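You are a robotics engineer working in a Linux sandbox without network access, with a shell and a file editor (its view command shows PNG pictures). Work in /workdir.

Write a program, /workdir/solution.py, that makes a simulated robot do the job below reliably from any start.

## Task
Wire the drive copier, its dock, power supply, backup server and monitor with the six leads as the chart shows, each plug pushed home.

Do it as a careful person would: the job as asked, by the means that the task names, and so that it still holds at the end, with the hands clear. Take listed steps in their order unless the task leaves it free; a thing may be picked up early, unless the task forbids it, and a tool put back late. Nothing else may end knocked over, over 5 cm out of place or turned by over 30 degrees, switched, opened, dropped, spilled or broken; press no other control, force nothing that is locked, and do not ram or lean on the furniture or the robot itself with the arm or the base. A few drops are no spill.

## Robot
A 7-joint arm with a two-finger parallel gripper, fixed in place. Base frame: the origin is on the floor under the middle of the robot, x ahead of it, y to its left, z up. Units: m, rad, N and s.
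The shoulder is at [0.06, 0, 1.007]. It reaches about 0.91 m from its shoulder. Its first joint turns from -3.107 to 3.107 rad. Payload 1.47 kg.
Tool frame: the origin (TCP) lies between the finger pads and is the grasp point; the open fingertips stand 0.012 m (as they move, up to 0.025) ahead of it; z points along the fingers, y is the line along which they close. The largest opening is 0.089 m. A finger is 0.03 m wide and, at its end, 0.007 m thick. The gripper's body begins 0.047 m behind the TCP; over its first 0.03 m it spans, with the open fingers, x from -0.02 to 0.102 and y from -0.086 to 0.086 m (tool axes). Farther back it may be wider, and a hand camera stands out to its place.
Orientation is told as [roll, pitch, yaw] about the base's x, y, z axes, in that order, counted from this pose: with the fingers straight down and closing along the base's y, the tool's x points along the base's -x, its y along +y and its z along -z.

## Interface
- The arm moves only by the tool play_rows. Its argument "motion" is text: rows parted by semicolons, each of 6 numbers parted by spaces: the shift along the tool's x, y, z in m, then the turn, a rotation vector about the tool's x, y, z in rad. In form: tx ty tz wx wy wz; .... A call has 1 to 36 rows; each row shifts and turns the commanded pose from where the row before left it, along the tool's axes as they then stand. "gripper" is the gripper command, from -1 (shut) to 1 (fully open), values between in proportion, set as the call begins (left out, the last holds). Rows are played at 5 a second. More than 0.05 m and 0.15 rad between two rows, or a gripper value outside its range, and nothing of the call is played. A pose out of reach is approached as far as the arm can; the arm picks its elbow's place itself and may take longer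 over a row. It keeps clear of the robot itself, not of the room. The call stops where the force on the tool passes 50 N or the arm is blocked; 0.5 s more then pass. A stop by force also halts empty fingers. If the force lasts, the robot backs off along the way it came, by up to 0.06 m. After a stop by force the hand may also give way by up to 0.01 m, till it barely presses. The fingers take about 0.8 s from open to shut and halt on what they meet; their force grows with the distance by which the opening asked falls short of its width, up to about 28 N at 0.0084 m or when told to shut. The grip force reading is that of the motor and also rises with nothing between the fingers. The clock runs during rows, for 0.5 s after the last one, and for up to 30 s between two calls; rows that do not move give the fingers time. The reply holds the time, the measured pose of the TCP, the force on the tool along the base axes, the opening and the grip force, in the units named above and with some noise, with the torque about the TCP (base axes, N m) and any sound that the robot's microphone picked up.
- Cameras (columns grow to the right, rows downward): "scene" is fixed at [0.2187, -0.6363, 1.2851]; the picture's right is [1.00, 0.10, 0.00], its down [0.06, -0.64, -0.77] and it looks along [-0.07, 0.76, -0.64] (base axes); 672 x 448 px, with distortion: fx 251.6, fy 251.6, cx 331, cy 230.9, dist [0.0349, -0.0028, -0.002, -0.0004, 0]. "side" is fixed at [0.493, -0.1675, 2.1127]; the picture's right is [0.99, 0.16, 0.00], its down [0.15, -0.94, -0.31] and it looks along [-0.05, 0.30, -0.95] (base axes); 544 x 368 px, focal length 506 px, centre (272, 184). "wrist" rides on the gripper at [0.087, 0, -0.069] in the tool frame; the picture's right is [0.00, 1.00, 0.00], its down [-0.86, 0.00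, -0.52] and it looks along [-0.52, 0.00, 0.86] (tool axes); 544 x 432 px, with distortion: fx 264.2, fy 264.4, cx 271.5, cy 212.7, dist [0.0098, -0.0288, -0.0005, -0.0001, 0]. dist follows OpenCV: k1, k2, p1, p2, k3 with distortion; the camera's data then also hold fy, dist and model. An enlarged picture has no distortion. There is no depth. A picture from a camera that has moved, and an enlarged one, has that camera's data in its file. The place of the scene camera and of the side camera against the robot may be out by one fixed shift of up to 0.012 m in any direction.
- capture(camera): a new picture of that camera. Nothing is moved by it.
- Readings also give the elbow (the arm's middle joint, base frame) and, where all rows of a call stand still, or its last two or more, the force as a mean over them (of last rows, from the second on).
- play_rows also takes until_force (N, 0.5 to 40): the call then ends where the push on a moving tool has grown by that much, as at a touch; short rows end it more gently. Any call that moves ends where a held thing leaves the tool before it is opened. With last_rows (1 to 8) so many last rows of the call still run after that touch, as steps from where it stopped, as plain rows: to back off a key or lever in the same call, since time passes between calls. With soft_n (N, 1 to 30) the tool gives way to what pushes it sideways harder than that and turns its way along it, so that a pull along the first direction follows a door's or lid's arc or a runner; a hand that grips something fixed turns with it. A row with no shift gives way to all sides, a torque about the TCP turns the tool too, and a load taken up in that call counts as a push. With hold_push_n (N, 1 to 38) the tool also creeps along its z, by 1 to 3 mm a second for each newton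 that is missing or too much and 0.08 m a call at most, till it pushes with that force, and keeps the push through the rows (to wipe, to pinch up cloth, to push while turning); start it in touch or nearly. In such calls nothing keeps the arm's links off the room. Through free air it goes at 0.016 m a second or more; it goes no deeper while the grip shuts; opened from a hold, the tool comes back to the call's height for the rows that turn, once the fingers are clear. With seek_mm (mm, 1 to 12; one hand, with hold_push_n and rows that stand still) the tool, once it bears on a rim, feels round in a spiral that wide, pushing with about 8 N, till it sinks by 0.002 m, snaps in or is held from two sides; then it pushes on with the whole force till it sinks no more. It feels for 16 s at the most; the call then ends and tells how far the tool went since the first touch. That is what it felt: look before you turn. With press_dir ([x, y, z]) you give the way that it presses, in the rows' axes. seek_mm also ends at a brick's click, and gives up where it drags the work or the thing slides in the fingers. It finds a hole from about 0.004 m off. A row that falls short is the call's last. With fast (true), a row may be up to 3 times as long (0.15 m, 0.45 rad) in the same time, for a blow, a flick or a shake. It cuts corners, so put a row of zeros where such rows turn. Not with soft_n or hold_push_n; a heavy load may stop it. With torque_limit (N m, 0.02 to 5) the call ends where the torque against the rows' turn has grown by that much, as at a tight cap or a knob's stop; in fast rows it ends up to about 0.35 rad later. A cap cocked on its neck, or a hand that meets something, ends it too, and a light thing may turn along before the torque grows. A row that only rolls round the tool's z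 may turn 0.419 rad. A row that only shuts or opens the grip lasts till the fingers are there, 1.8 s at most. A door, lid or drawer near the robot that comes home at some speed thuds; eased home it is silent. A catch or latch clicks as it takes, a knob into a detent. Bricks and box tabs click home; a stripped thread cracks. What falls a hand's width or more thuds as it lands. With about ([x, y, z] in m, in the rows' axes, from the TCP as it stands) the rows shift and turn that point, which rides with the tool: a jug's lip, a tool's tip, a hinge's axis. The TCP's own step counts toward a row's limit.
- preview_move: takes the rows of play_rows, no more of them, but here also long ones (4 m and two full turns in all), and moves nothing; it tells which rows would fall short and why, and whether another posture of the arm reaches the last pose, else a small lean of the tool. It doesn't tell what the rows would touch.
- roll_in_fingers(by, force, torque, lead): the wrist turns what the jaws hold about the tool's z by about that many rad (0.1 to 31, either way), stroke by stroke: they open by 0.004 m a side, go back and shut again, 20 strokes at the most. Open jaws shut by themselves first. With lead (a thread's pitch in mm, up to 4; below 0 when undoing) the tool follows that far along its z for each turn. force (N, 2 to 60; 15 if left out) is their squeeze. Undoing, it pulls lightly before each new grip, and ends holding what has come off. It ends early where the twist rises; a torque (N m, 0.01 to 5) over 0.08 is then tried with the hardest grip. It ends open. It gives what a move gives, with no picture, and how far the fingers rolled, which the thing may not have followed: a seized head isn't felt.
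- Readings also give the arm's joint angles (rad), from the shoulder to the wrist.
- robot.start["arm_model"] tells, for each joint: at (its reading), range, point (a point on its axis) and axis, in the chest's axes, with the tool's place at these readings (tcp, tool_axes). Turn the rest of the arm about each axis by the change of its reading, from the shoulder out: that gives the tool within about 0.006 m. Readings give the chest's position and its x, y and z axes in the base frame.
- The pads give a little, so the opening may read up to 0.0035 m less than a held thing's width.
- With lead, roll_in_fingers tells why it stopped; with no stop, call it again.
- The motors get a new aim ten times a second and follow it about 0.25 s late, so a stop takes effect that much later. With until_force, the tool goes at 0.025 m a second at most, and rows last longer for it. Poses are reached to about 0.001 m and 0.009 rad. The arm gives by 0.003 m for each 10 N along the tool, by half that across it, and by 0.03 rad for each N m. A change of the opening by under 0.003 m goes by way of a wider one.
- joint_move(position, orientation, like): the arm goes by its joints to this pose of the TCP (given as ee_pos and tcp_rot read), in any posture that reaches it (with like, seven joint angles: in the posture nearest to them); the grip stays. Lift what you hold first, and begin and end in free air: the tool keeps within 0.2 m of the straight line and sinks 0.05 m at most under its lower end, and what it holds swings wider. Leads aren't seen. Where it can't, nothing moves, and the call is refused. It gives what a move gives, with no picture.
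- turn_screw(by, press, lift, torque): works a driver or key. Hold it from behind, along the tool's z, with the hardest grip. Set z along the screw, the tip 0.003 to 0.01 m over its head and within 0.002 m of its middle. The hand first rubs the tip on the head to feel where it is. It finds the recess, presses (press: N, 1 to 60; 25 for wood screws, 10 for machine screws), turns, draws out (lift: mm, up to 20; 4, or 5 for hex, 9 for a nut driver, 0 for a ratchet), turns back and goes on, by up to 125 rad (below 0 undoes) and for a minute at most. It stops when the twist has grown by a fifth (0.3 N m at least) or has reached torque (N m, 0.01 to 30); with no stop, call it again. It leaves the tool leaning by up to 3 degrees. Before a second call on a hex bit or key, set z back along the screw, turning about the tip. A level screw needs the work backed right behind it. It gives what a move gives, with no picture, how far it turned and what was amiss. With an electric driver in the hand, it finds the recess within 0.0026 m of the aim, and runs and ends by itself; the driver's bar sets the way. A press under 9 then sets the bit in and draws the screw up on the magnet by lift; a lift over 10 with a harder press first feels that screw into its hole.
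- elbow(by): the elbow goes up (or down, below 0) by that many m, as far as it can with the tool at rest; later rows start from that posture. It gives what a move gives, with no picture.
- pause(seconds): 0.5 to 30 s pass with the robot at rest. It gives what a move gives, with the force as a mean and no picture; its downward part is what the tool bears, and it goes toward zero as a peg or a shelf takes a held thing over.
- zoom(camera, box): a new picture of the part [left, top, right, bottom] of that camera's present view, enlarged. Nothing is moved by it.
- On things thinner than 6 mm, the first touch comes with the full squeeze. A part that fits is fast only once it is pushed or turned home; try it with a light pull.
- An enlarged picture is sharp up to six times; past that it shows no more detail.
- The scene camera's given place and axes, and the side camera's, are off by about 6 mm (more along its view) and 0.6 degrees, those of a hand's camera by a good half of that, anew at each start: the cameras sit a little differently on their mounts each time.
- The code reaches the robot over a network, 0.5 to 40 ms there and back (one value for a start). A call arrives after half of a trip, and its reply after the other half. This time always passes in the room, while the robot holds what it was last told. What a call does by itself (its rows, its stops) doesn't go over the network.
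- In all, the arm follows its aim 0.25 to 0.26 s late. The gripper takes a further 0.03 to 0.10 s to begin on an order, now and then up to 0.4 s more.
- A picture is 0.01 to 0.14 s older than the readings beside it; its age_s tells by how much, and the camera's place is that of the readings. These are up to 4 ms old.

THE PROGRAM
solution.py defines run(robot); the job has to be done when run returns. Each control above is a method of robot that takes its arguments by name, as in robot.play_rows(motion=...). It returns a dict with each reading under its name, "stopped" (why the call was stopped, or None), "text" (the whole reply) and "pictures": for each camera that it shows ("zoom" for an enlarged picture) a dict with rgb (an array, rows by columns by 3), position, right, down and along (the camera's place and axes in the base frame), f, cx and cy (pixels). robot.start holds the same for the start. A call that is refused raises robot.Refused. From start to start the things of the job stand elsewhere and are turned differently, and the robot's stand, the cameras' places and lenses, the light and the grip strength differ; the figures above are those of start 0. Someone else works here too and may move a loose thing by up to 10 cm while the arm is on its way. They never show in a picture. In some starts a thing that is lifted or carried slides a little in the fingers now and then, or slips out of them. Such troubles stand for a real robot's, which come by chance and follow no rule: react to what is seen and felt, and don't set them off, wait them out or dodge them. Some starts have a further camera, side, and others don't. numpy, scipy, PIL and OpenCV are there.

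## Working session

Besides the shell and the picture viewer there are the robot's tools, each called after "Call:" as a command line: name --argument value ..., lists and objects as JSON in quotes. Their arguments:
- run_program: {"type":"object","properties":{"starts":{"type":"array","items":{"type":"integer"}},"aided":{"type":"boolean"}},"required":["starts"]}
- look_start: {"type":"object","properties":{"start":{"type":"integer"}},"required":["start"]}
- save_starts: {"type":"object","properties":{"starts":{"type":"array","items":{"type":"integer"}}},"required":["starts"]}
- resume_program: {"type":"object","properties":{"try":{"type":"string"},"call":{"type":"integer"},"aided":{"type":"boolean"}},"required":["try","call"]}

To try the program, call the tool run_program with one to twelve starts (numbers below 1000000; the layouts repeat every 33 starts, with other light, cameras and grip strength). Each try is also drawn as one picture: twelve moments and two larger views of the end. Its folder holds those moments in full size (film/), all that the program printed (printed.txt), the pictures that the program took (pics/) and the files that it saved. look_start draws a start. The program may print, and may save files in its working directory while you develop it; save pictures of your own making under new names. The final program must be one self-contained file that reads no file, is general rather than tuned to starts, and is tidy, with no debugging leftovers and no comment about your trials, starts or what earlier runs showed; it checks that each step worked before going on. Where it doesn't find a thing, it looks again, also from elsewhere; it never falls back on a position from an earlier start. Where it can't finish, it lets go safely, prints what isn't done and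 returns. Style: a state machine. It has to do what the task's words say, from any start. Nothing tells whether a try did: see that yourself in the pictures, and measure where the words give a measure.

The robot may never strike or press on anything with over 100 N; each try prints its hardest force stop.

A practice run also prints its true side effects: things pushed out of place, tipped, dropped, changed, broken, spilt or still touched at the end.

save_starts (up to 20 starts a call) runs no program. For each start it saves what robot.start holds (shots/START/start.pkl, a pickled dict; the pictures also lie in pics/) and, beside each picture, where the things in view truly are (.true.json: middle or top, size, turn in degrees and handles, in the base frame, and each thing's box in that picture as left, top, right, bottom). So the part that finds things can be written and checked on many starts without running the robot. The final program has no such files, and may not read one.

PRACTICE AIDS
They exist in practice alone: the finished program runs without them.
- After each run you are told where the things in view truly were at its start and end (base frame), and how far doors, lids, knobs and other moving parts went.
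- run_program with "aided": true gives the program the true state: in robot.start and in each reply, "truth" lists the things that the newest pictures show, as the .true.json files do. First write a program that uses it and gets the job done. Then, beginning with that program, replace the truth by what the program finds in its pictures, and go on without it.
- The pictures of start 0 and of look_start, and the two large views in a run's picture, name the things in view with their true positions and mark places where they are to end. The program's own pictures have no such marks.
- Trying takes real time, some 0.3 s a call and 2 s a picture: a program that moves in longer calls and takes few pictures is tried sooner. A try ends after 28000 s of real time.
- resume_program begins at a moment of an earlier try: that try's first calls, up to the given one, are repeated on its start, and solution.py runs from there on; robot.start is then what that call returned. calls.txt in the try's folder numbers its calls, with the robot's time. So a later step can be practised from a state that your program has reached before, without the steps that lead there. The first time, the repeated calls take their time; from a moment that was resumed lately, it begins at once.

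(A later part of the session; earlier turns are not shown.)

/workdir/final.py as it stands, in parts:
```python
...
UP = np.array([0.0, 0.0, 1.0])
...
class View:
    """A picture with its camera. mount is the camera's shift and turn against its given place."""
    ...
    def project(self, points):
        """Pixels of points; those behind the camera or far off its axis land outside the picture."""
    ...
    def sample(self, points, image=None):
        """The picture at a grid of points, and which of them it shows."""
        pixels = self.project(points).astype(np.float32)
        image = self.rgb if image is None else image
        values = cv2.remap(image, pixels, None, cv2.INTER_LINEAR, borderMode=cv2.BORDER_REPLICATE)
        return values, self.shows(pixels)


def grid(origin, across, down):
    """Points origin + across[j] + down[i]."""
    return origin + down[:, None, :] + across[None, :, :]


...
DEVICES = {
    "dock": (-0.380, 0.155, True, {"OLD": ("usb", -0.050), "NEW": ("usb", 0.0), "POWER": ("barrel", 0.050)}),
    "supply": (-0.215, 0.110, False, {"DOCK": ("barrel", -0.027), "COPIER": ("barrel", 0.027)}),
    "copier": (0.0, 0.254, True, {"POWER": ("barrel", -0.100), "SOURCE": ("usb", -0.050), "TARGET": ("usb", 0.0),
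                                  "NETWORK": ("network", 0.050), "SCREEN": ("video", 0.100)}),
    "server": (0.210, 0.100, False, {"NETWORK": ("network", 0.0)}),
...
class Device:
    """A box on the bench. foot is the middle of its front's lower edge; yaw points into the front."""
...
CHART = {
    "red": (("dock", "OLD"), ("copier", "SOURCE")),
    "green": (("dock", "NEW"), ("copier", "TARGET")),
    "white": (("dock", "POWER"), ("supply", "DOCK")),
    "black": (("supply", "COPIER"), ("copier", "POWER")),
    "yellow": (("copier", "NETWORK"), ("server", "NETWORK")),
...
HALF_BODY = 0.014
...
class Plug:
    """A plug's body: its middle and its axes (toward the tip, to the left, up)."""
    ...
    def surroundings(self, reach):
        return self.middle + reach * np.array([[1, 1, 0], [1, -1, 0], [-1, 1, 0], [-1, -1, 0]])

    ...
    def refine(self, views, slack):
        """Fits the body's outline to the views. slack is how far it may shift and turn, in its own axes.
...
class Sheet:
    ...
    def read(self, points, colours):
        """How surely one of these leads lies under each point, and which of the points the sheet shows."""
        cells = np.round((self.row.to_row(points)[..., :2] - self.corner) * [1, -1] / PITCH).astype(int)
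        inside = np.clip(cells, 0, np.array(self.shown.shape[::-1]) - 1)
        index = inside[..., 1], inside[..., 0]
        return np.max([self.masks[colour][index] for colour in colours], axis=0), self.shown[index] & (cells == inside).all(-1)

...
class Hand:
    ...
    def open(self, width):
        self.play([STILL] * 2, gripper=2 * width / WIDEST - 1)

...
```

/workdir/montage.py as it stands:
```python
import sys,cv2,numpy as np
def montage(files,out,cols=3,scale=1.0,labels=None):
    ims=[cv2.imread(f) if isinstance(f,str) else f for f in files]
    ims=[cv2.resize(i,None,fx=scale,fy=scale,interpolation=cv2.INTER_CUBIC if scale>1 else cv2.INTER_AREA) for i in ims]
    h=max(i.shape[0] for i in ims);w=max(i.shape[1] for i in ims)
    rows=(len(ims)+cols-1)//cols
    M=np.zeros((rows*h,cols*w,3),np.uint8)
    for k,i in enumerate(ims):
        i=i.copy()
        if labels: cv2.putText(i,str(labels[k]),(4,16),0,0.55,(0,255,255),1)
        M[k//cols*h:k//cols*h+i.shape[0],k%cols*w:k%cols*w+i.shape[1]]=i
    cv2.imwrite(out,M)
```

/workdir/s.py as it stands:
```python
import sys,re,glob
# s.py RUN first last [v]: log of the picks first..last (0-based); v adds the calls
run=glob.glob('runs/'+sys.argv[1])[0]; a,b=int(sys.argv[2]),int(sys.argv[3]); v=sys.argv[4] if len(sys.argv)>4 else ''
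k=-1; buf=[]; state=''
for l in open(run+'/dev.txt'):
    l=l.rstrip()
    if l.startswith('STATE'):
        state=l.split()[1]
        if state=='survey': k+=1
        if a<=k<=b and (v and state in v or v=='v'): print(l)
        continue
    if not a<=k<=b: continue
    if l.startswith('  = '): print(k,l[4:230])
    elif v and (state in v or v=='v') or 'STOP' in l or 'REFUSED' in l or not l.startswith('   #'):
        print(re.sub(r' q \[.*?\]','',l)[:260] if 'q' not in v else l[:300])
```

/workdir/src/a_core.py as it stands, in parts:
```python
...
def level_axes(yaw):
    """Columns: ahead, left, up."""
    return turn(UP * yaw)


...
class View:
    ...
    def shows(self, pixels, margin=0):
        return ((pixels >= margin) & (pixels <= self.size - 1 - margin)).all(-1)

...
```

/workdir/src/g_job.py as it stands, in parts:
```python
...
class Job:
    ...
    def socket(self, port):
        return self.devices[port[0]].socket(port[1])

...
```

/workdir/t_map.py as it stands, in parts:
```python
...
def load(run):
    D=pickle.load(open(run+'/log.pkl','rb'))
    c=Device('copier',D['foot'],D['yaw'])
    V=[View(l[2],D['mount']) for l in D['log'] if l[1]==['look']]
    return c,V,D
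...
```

```bash
cd /workdir && grep -n -B6 -A9 REFUSED runs/018_start1/dev.txt | head -24 | cut -c1-220; grep -c REFUSED runs/018_start*/dev.txt; python3 s.py 018_start1 19 21 push | cut -c1-330; grep -h "push t" runs/018_start*/dev.txt | sed 's/.*STOP//' | cut -c1-230 | sed 's/the tool went since the first touch//' | head -30
```

```text
1-STATE find_row #0 pic 0 real 0
2-   #1 joint_move joint_move<swing<perch<find_copier t 3.2 p [0.4383, -0.2046, 1.02] F [0.1, -0.5, 0.6] w 0.0888 q [-0.5 -0.5 -0.   2.6 -0.   0.5  0. ]  
3-   #3 capture look<find_copier<find_row pic 0
4:   REFUSED joint_move joint_move<swing<view_front<map_fronts it found no way there; nothing moved
5-   #4 joint_move joint_move<swing<view_front<map_fronts t 7.4 p [0.396, -0.16, 0.9198] F [1.1, -0.1, -0.4] w 0.0888 q [-2.   0.6  2.1  2.9  1.4 -1.  -1. ]  
6:   REFUSED joint_move joint_move<swing<view_front<map_fronts it found no way there; nothing moved
7-   #5 joint_move joint_move<swing<view_front<map_fronts t 10.1 p [0.4035, -0.1655, 0.9203] F [0.1, -0.1, 0.1] w 0.0888 q [-0.8 -0.6  0.6  3.   0.3  0.1  0.2]  
8-   #6 joint_move joint_move<swing<view_front<map_fronts t 11.1 p [0.4037, -0.1666, 0.8633] F [0.5, -0.1, 0.5] w 0.0888 q [-1.  -0.3  0.8  3.   0.3 -0.2  0.2]  
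9-   #8 zoom look<view_front<map_fronts<find_row pic 1
10-   #9 play_rows move<swing<view_front<map_fronts t 13.1 p [0.4033, -0.1666, 0.9197] F [0.0, -0.3, -0.6] w 0.0888 q [-0.8 -0.6  0.6  3.   0.3  0.1  0.2]  
11-   #10 joint_move joint_move<swing<view_front<map_fronts t 15.9 p [0.3659, -0.2833, 0.9201] F [-0.1, 0.1, -0.8] w 0.0888 q [-1.1 -0.3  0.2  2.6  1.   0.7 -1.8]  
12-   #11 joint_move joint_move<swing<view_front<map_fronts t 16.9 p [0.3662, -0.2823, 0.8625] F [-1.3, -0.3, 0.1] w 0.0888 q [-1.2 -0.1  0.2  2.6  1.2  0.6 -2. ]  
13-   #13 zoom look<view_front<map_fronts<find_row pic 2
14-   #14 play_rows move<swing<view_front<map_fronts t 19.3 p [0.3665, -0.2831, 0.9209] F [0.2, 1.3, 0.5] w 0.0888 q [-1.2 -0.3  0.2  2.6  1.   0.7 -1.8]  
15-   #15 joint_move joint_move<swing<view_front<map_fronts t 21.6 p [0.3852, 0.0207, 0.9203] F [-0.5, 0.1, 0.1] w 0.0888 q [ 0.2 -0.3  0.4  2.6  2.2 -0.6 -1.3]  
--
391-  = nose (-0.6 0.3 -0.6)
392-STATE release #312 pic 79 real 522
393-   #313 play_rows open<release t 515.7 p [0.4965, -0.033, 0.7964] F [0.4, -0.6, -0.8] w 0.0199 q [-0.2  0.1  0.1  2.5  3.   0.3 -3.1]  
394-   #314 play_rows move<release t 517.2 p [0.4566, -0.0332, 0.8565] F [0.3, 0.5, 0.0] w 0.0199 q [-0.2 -0.2  0.1  2.7  2.8  0.1 -2.8]  
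395-STATE survey #314 pic 79 real 523
396-   #315 play_rows move<swing<perch<survey t 518.2 p [0.4555, -0.0348, 0.9194] F [-1.0, 0.5, -0.1] w 0.0199 q [ 0.1 -0.3  0.   2.6  2.4 -0.1 -2.4]  
397:   REFUSED joint_move joint_move<swing<perch<survey it found no way there; nothing moved
398-   #316 joint_move joint_move<swing<perch<survey t 522.1 p [0.3071, -0.5155, 1.0464] F [-0.5, 0.7, 0.0] w 0.0199 q [-0.8  0.3 -0.5  1.6  0.4  1.3 -1.4]  
runs/018_start1/dev.txt:3
runs/018_start38/dev.txt:0
19 loose r(-298 -14)65/0.94 | w(-240 -14)-0/0.65 | y(217 -148)80/1.00 | y(226 -124)82/0.95
19 chose yellow (225.6 -124.3 6.0) yaw 82 pitch -0 roll 0 fit 0.95 ('server', 'NETWORK')
19 plug yellow (224.7 -124.2 6.7) yaw 81 pitch -2 roll -3 fit 0.95  TRUE (222.4 -123.1 5.8) tilt 90
19 plan tilt 30 roll 0 flip 0 open 0.021 cost 9.1 via yellow (175.0 -115.0 6.5) yaw 0 pitch 0 roll 0 fit 0.95
20 loose r(-298 -14)65/0.94 | w(-240 -13)-0/0.67 | y(173 -107)29/1.00 | y(187 -169)91/1.00
20 chose yellow (173.4 -107.0 6.0) yaw 29 pitch 0 roll -1 fit 1.00 ('server', 'NETWORK')
20 plug yellow (173.6 -107.2 6.6) yaw 29 pitch -2 roll 1 fit 0.94  TRUE (172.4 -105.0 5.8) tilt 90
20 plan tilt 45 roll 0 flip 0 open 0.025 cost 0.4 direct
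20 inhand vs held: d (-0.1 0.0 0.1) pitch -5.7 fit 0.96
20 inhand vs held: d (0.1 0.0 0.7) pitch -7.3 fit 0.94
20 nose (-0.6 -35.3 -0.4)
STATE push #598 pic 153 real 966
   #599 play_rows move<goes<push t 946.3 p [0.4774, -0.4856, 0.7948] F [0.0, -0.8, -0.7] w 0.0149
   #600 play_rows push t 949.6 p [0.4909, -0.4862, 0.7963] F [0.0, -1.1, -0.7] w 0.0149 STOP ['the tool went since the first touch: [0.0055, -0.0008, 0.0017]', 'stopped in row 3: it sank and bears again, or is held from two sides; the commanded pose is now the
   #601 play_rows move<push t 951.3 p [0.4708, -0.4864, 0.7956] F [-0.6, -0.5, -0.3] w 0.0149
20 nose (-0.3 -23.8 -1.2)
20 inhand vs held: d (-0.0 0.0 0.7) pitch -7.4 fit 0.93
20 nose (0.4 -35.0 -0.9)
STATE push #604 pic 154 real 978
   #605 play_rows move<goes<push t 955.0 p [0.4776, -0.4842, 0.7957] F [-0.1, -0.2, -0.6] w 0.0149
   #606 play_rows push t 970.0 p [0.4945, -0.4838, 0.7968] F [-1.3, -0.7, -1.5] w 0.0149 STOP ['the tool went since the first touch: [0.007, 0.0012, 0.0012]', 'heard: snap', 'stopped in row 3: it sank and bears again, or is held from two sides; the commanded p
20 nose (-0.9 0.4 0.7)
21 loose r(-298 -14)65/0.94 | w(-240 -13)-0/0.67 | y(191 -152)115/0.98
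21 chose yellow (191.3 -152.3 6.0) yaw 115 pitch 0 roll 0 fit 0.98 ('copier', 'NETWORK')
21 plug yellow (192.0 -151.9 8.6) yaw 114 pitch -10 roll -2 fit 0.78  TRUE (189.4 -152.0 8.8) tilt 79
21 plan tilt 30 roll 0 flip 0 open 0.025 cost 0.8 direct
21 inhand vs held: d (1.0 0.0 -1.4) pitch -2.8 fit 0.88
21 inhand vs held: d (0.2 0.0 -0.7) pitch -6.5 fit 0.89
21 nose (0.5 -36.0 -1.4)
STATE push #636 pic 162 real 1051
   #637 play_rows move<goes<push t 1018.1 p [0.4797, -0.3264, 0.794] F [-0.5, -0.2, 0.6] w 0.0149
   #638 play_rows push t 1023.5 p [0.4951, -0.3245, 0.7951] F [-0.1, -1.6, -0.5] w 0.0147 STOP ['the tool went since the first touch: [0.0135, 0.0022, 0.0018]', 'heard: snap', 'stopped in row 3: it sank and bears again, or is held from two sides; the commanded
21 nose (-0.8 0.1 -0.4)
   #74 play_rows move<goes<push t 105.3 p [0.4815, -0.0874, 0.795] F [-0.5, -0.4, 0.0] w 0.0121 q [-0.9  0.1  0.6  2.6  2.8  0.4 -3. ]  
 [': [0.0077, 0.0, 0.0019]', 'heard: snap', 'stopped in row 3: it sank and bears again, or is held from two sides; the commanded pose is now the measured one']
   #106 play_rows move<goes<push t 155.2 p [0.4833, 0.1053, 0.7973] F [-0.2, -0.5, 0.2] w 0.0176 q [-1.3 -0.8  1.9  2.6  2.8  0.3 -1.9]  
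 [': [0.0072, -0.0002, 0.0014]', 'heard: snap', 'stopped in row 3: it sank and bears again, or is held from two sides; the commanded pose is now the measured one']
   #137 play_rows move<goes<push t 200.5 p [0.4817, -0.1775, 0.7948] F [0.6, -0.3, 0.2] w 0.0117 q [-0.9  0.2  0.4  2.5  2.4  0.5 -2.8]  
 [': [0.0062, 0.0024, 0.004]', 'heard: snap', 'stopped in row 3: it sank and bears again, or is held from two sides; the commanded pose is now the measured one']
   #168 play_rows move<goes<push t 266.6 p [0.4837, -0.6203, 0.796] F [-0.3, 0.2, -0.8] w 0.021 q [-1.2  1.   0.2  1.1  0.8  0.8 -1.7]  
 [': [0.0088, -0.0003, 0.0036]', 'heard: snap', 'stopped in row 3: it sank and bears again, or is held from two sides; the commanded pose is now the measured one']
   #199 play_rows move<goes<push t 321.7 p [0.4828, -0.3759, 0.7958] F [-0.7, -0.2, -0.1] w 0.0205 q [-1.   0.4  0.3  2.1  1.1  0.3 -1.8]  
 [': [0.0084, 0.0016, 0.0025]', 'heard: snap', 'stopped in row 3: it sank and bears again, or is held from two sides; the commanded pose is now the measured one']
   #280 play_rows move<goes<push t 453.5 p [0.483, 0.1551, 0.7959] F [0.9, 0.0, -0.4] w 0.0168 q [-1.2 -0.9  1.9  2.5  2.8  0.2 -1.7]  
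 [': [0.0074, 0.0, 0.0019]', 'heard: snap', 'stopped in row 3: it sank and bears again, or is held from two sides; the commanded pose is now the measured one']
   #311 play_rows move<goes<push t 510.9 p [0.482, -0.0335, 0.7941] F [0.3, 0.6, 0.7] w 0.012 q [-0.2  0.1  0.1  2.6  3.   0.4 -3.1]  
 [': [0.0076, 0.0002, 0.0017]', 'heard: snap', 'stopped in row 3: it sank and bears again, or is held from two sides; the commanded pose is now the measured one']
   #361 play_rows move<goes<push t 603.6 p [0.4826, -0.2756, 0.7954] F [-0.2, 0.5, 0.2] w 0.017 q [-0.5  0.3 -0.2  2.4  2.   0.6 -2.5]  
 [': [0.0081, -0.0002, 0.0037]', 'heard: snap', 'stopped in row 3: it sank and bears again, or is held from two sides; the commanded pose is now the measured one']
   #599 play_rows move<goes<push t 946.3 p [0.4774, -0.4856, 0.7948] F [0.0, -0.8, -0.7] w 0.0149 q [-1.4  0.7  0.4  1.8  1.2  0.5 -2.1]  
 [': [0.0055, -0.0008, 0.0017]', 'stopped in row 3: it sank and bears again, or is held from two sides; the commanded pose is now the measured one']
   #601 play_rows move<push t 951.3 p [0.4708, -0.4864, 0.7956] F [-0.6, -0.5, -0.3] w 0.0149 q [-1.3  0.7  0.4  1.8  1.1  0.6 -2. ]  
   #605 play_rows move<goes<push t 955.0 p [0.4776, -0.4842, 0.7957] F [-0.1, -0.2, -0.6] w 0.0149 q [-1.4  0.7  0.4  1.8  1.2  0.5 -2.1]  
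 [': [0.007, 0.0012, 0.0012]', 'heard: snap', 'stopped in row 3: it sank and bears again, or is held from two sides; the commanded pose is now the measured one']
   #637 play_rows move<goes<push t 1018.1 p [0.4797, -0.3264, 0.794] F [-0.5, -0.2, 0.6] w 0.0149 q [-1.3  0.4  0.6  2.2  1.5  0.3 -2.3]  
 [': [0.0135, 0.0022, 0.0018]', 'heard: snap', 'stopped in row 3: it sank and bears again, or is held from two sides; the commanded pose is now the measured one']
   #84 play_rows move<goes<push t 123.0 p [0.4357, 0.459, 0.7962] F [0.1, 0.8, -0.2] w 0.0116 q [ 0.2  1.   0.9  2.2  0.5 -1.  -0.9]  
 [': [0.0055, 0.0057, 0.0019]', 'heard: snap', 'stopped in row 3: it sank and bears again, or is held from two sides; the commanded pose is now the measured one']
   #116 play_rows move<goes<push t 187.9 p [0.6095, 0.2903, 0.7948] F [-0.6, -0.4, -0.6] w 0.017 q [ 0.3  0.6  0.2  1.9  2.3  0.2 -2.6]  
 [': [0.0028, 0.007, 0.0019]', 'heard: snap', 'stopped in row 3: it sank and bears again, or is held from two sides; the commanded pose is now the measured one']
   #151 play_rows move<goes<push t 258.7 p [0.8526, 0.0451, 0.7951] F [-0.2, 0.0, 0.2] w 0.0212 q [-0.1  1.1  0.1  1.   0.7  0.7 -1.4]  
 [': [0.0045, 0.0063, 0.0018]', 'heard: snap', 'stopped in row 3: it sank and bears again, or is held from two sides; the commanded pose is now the measured one']
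   #186 play_rows move<goes<push t 319.1 p [0.6793, 0.2206, 0.7956] F [0.4, 0.7, -0.7] w 0.0215 q [-0.   0.7  0.4  1.8  1.7  0.1 -2.2]  
```

```bash
cd /workdir && cat > p.py <<'E'
import sys,glob,pickle
exec(open('final.py').read())
from montage import montage
def loadlog(run):
    D=pickle.load(open(glob.glob('runs/'+run)[0]+'/log.pkl','rb'))
    for l in D['log']: l[2]['rgb']=cv2.imdecode(l[2]['rgb'],1)
    D['row']=Device('copier',D['foot'],D['yaw']); D['views']=[View(l[2],D['mount']) for l in D['log']]
    D['surveys']=[[D['views'][i] for i in range(m[1],n[1])] for m,n in zip(D['marks'],D['marks'][1:]) if m[0]=='survey']
    return D
def ortho(c,V,pitch=0.001,u=(-0.6,0.5)):
    P=grid(c.foot+0.006*UP,np.arange(*u,pitch)[:,None]*c.right,-np.arange(-0.03,0.32,pitch)[:,None]*c.inward)
    M=np.zeros(P.shape,np.uint8); best=np.full(P.shape[:2],9.0)
    for v in V:
        im,ok=v.sample(P); d=np.linalg.norm(v.project(P)/v.size-0.5,axis=-1); ok&=d<best; M[ok]=im[ok]; best[ok]=d[ok]
    return M[...,::-1].copy()
if __name__=='__main__':
    # p.py RUN s 1,2,3 (surveys) | p.py RUN p 10,11 (pictures)
    ims=[];names=[]
    for run,kind,idx in zip(*[iter(sys.argv[1:])]*3):
        D=loadlog(run)
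        for i in eval('['+idx+']'):
            ims.append(ortho(D['row'],D['surveys'][i],0.00125) if kind=='s' else D['views'][i].rgb[...,::-1]); names.append(run+' '+str(i))
    montage(ims,'v/a.png',2 if kind=='s' else 4,1 if kind=='s' else 0.8,names)
E
python3 p.py 018_start1 s 1,3,6,8,10,-1 018_start38 s 1,5,11,-1
```

```text
(no output)
```

View /workdir/v/a.png

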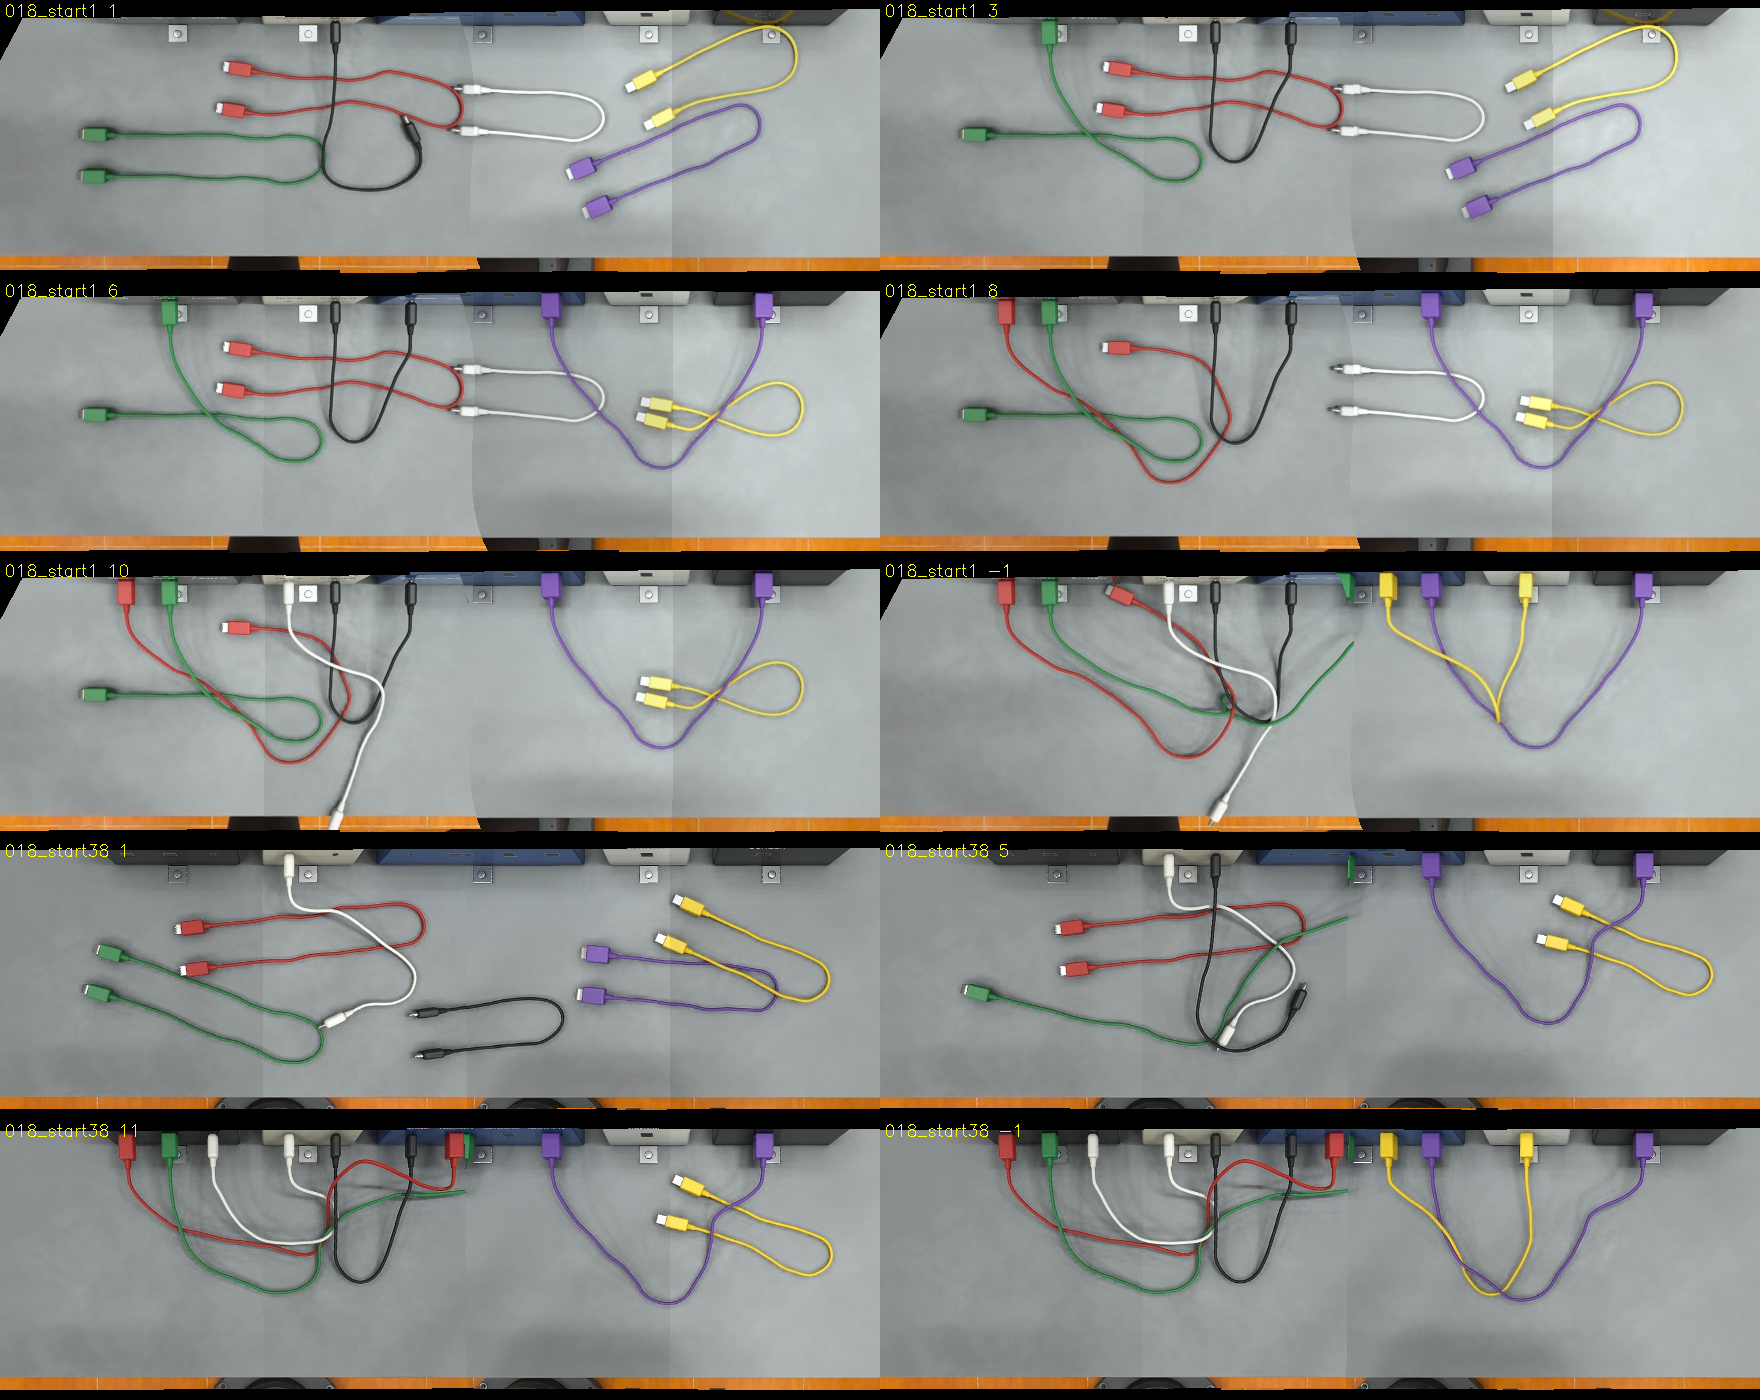

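```bash
cd /workdir && export OMP_NUM_THREADS=1 OPENBLAS_NUM_THREADS=1 && cat > t_seat.py <<'E'
from p import *
for run,k in (('018_start38',-1),('018_start38',5),('018_start1',-1),('018_start1',10)):
    D=loadlog(run); c=D['row']; txt=''
    for col,ports in CHART.items():
        for d,l in ports:
            s=Device(d,c.foot+DEVICES[d][0]*c.right,c.yaw).socket(l); home=s-HALF_BODY*c.inward
            p=Plug(col,home,level_axes(c.yaw))
            V=[v for v in D['surveys'][k] if v.shows(v.project(p.surroundings(0.016))).all()]
            if not V: txt+=' %s:unseen'%col[0]; continue
            V=[min(V,key=lambda v:np.linalg.norm(v.origin-home))]
            p.refine(V,np.array([0.003,0.001,0.0005,0.03,0.03,0.05]))
            txt+=' %s:%.2f/%.1f'%(col[0],p.fit,(p.middle-home)@c.inward*1e3)
    print(run,k,txt)
E
python3 t_seat.py; python3 p.py 018_start38 p 119,120,121,122,20,21,22,23
```

```text
018_start38 -1  r:unseen r:unseen g:unseen g:unseen w:unseen w:unseen b:unseen b:unseen y:unseen y:unseen p:unseen p:unseen
018_start38 5  r:unseen r:unseen g:unseen g:unseen w:unseen w:unseen b:unseen b:unseen y:unseen y:unseen p:unseen p:unseen
018_start1 -1  r:0.80/0.7 r:0.00/0.0 g:0.81/0.7 g:0.90/0.5 w:0.09/3.6 w:0.82/-0.0 b:0.90/-0.2 b:0.90/-1.4 y:0.76/0.4 y:0.86/0.5 p:0.89/0.3 p:0.80/1.1
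018_start1 10  r:0.82/0.8 r:0.00/0.0 g:0.89/-0.0 g:0.00/0.0 w:0.09/3.3 w:0.85/0.0 b:0.95/-0.2 b:0.93/-1.5 y:0.00/0.0 y:0.00/0.0 p:0.90/0.6 p:0.74/1.4
```

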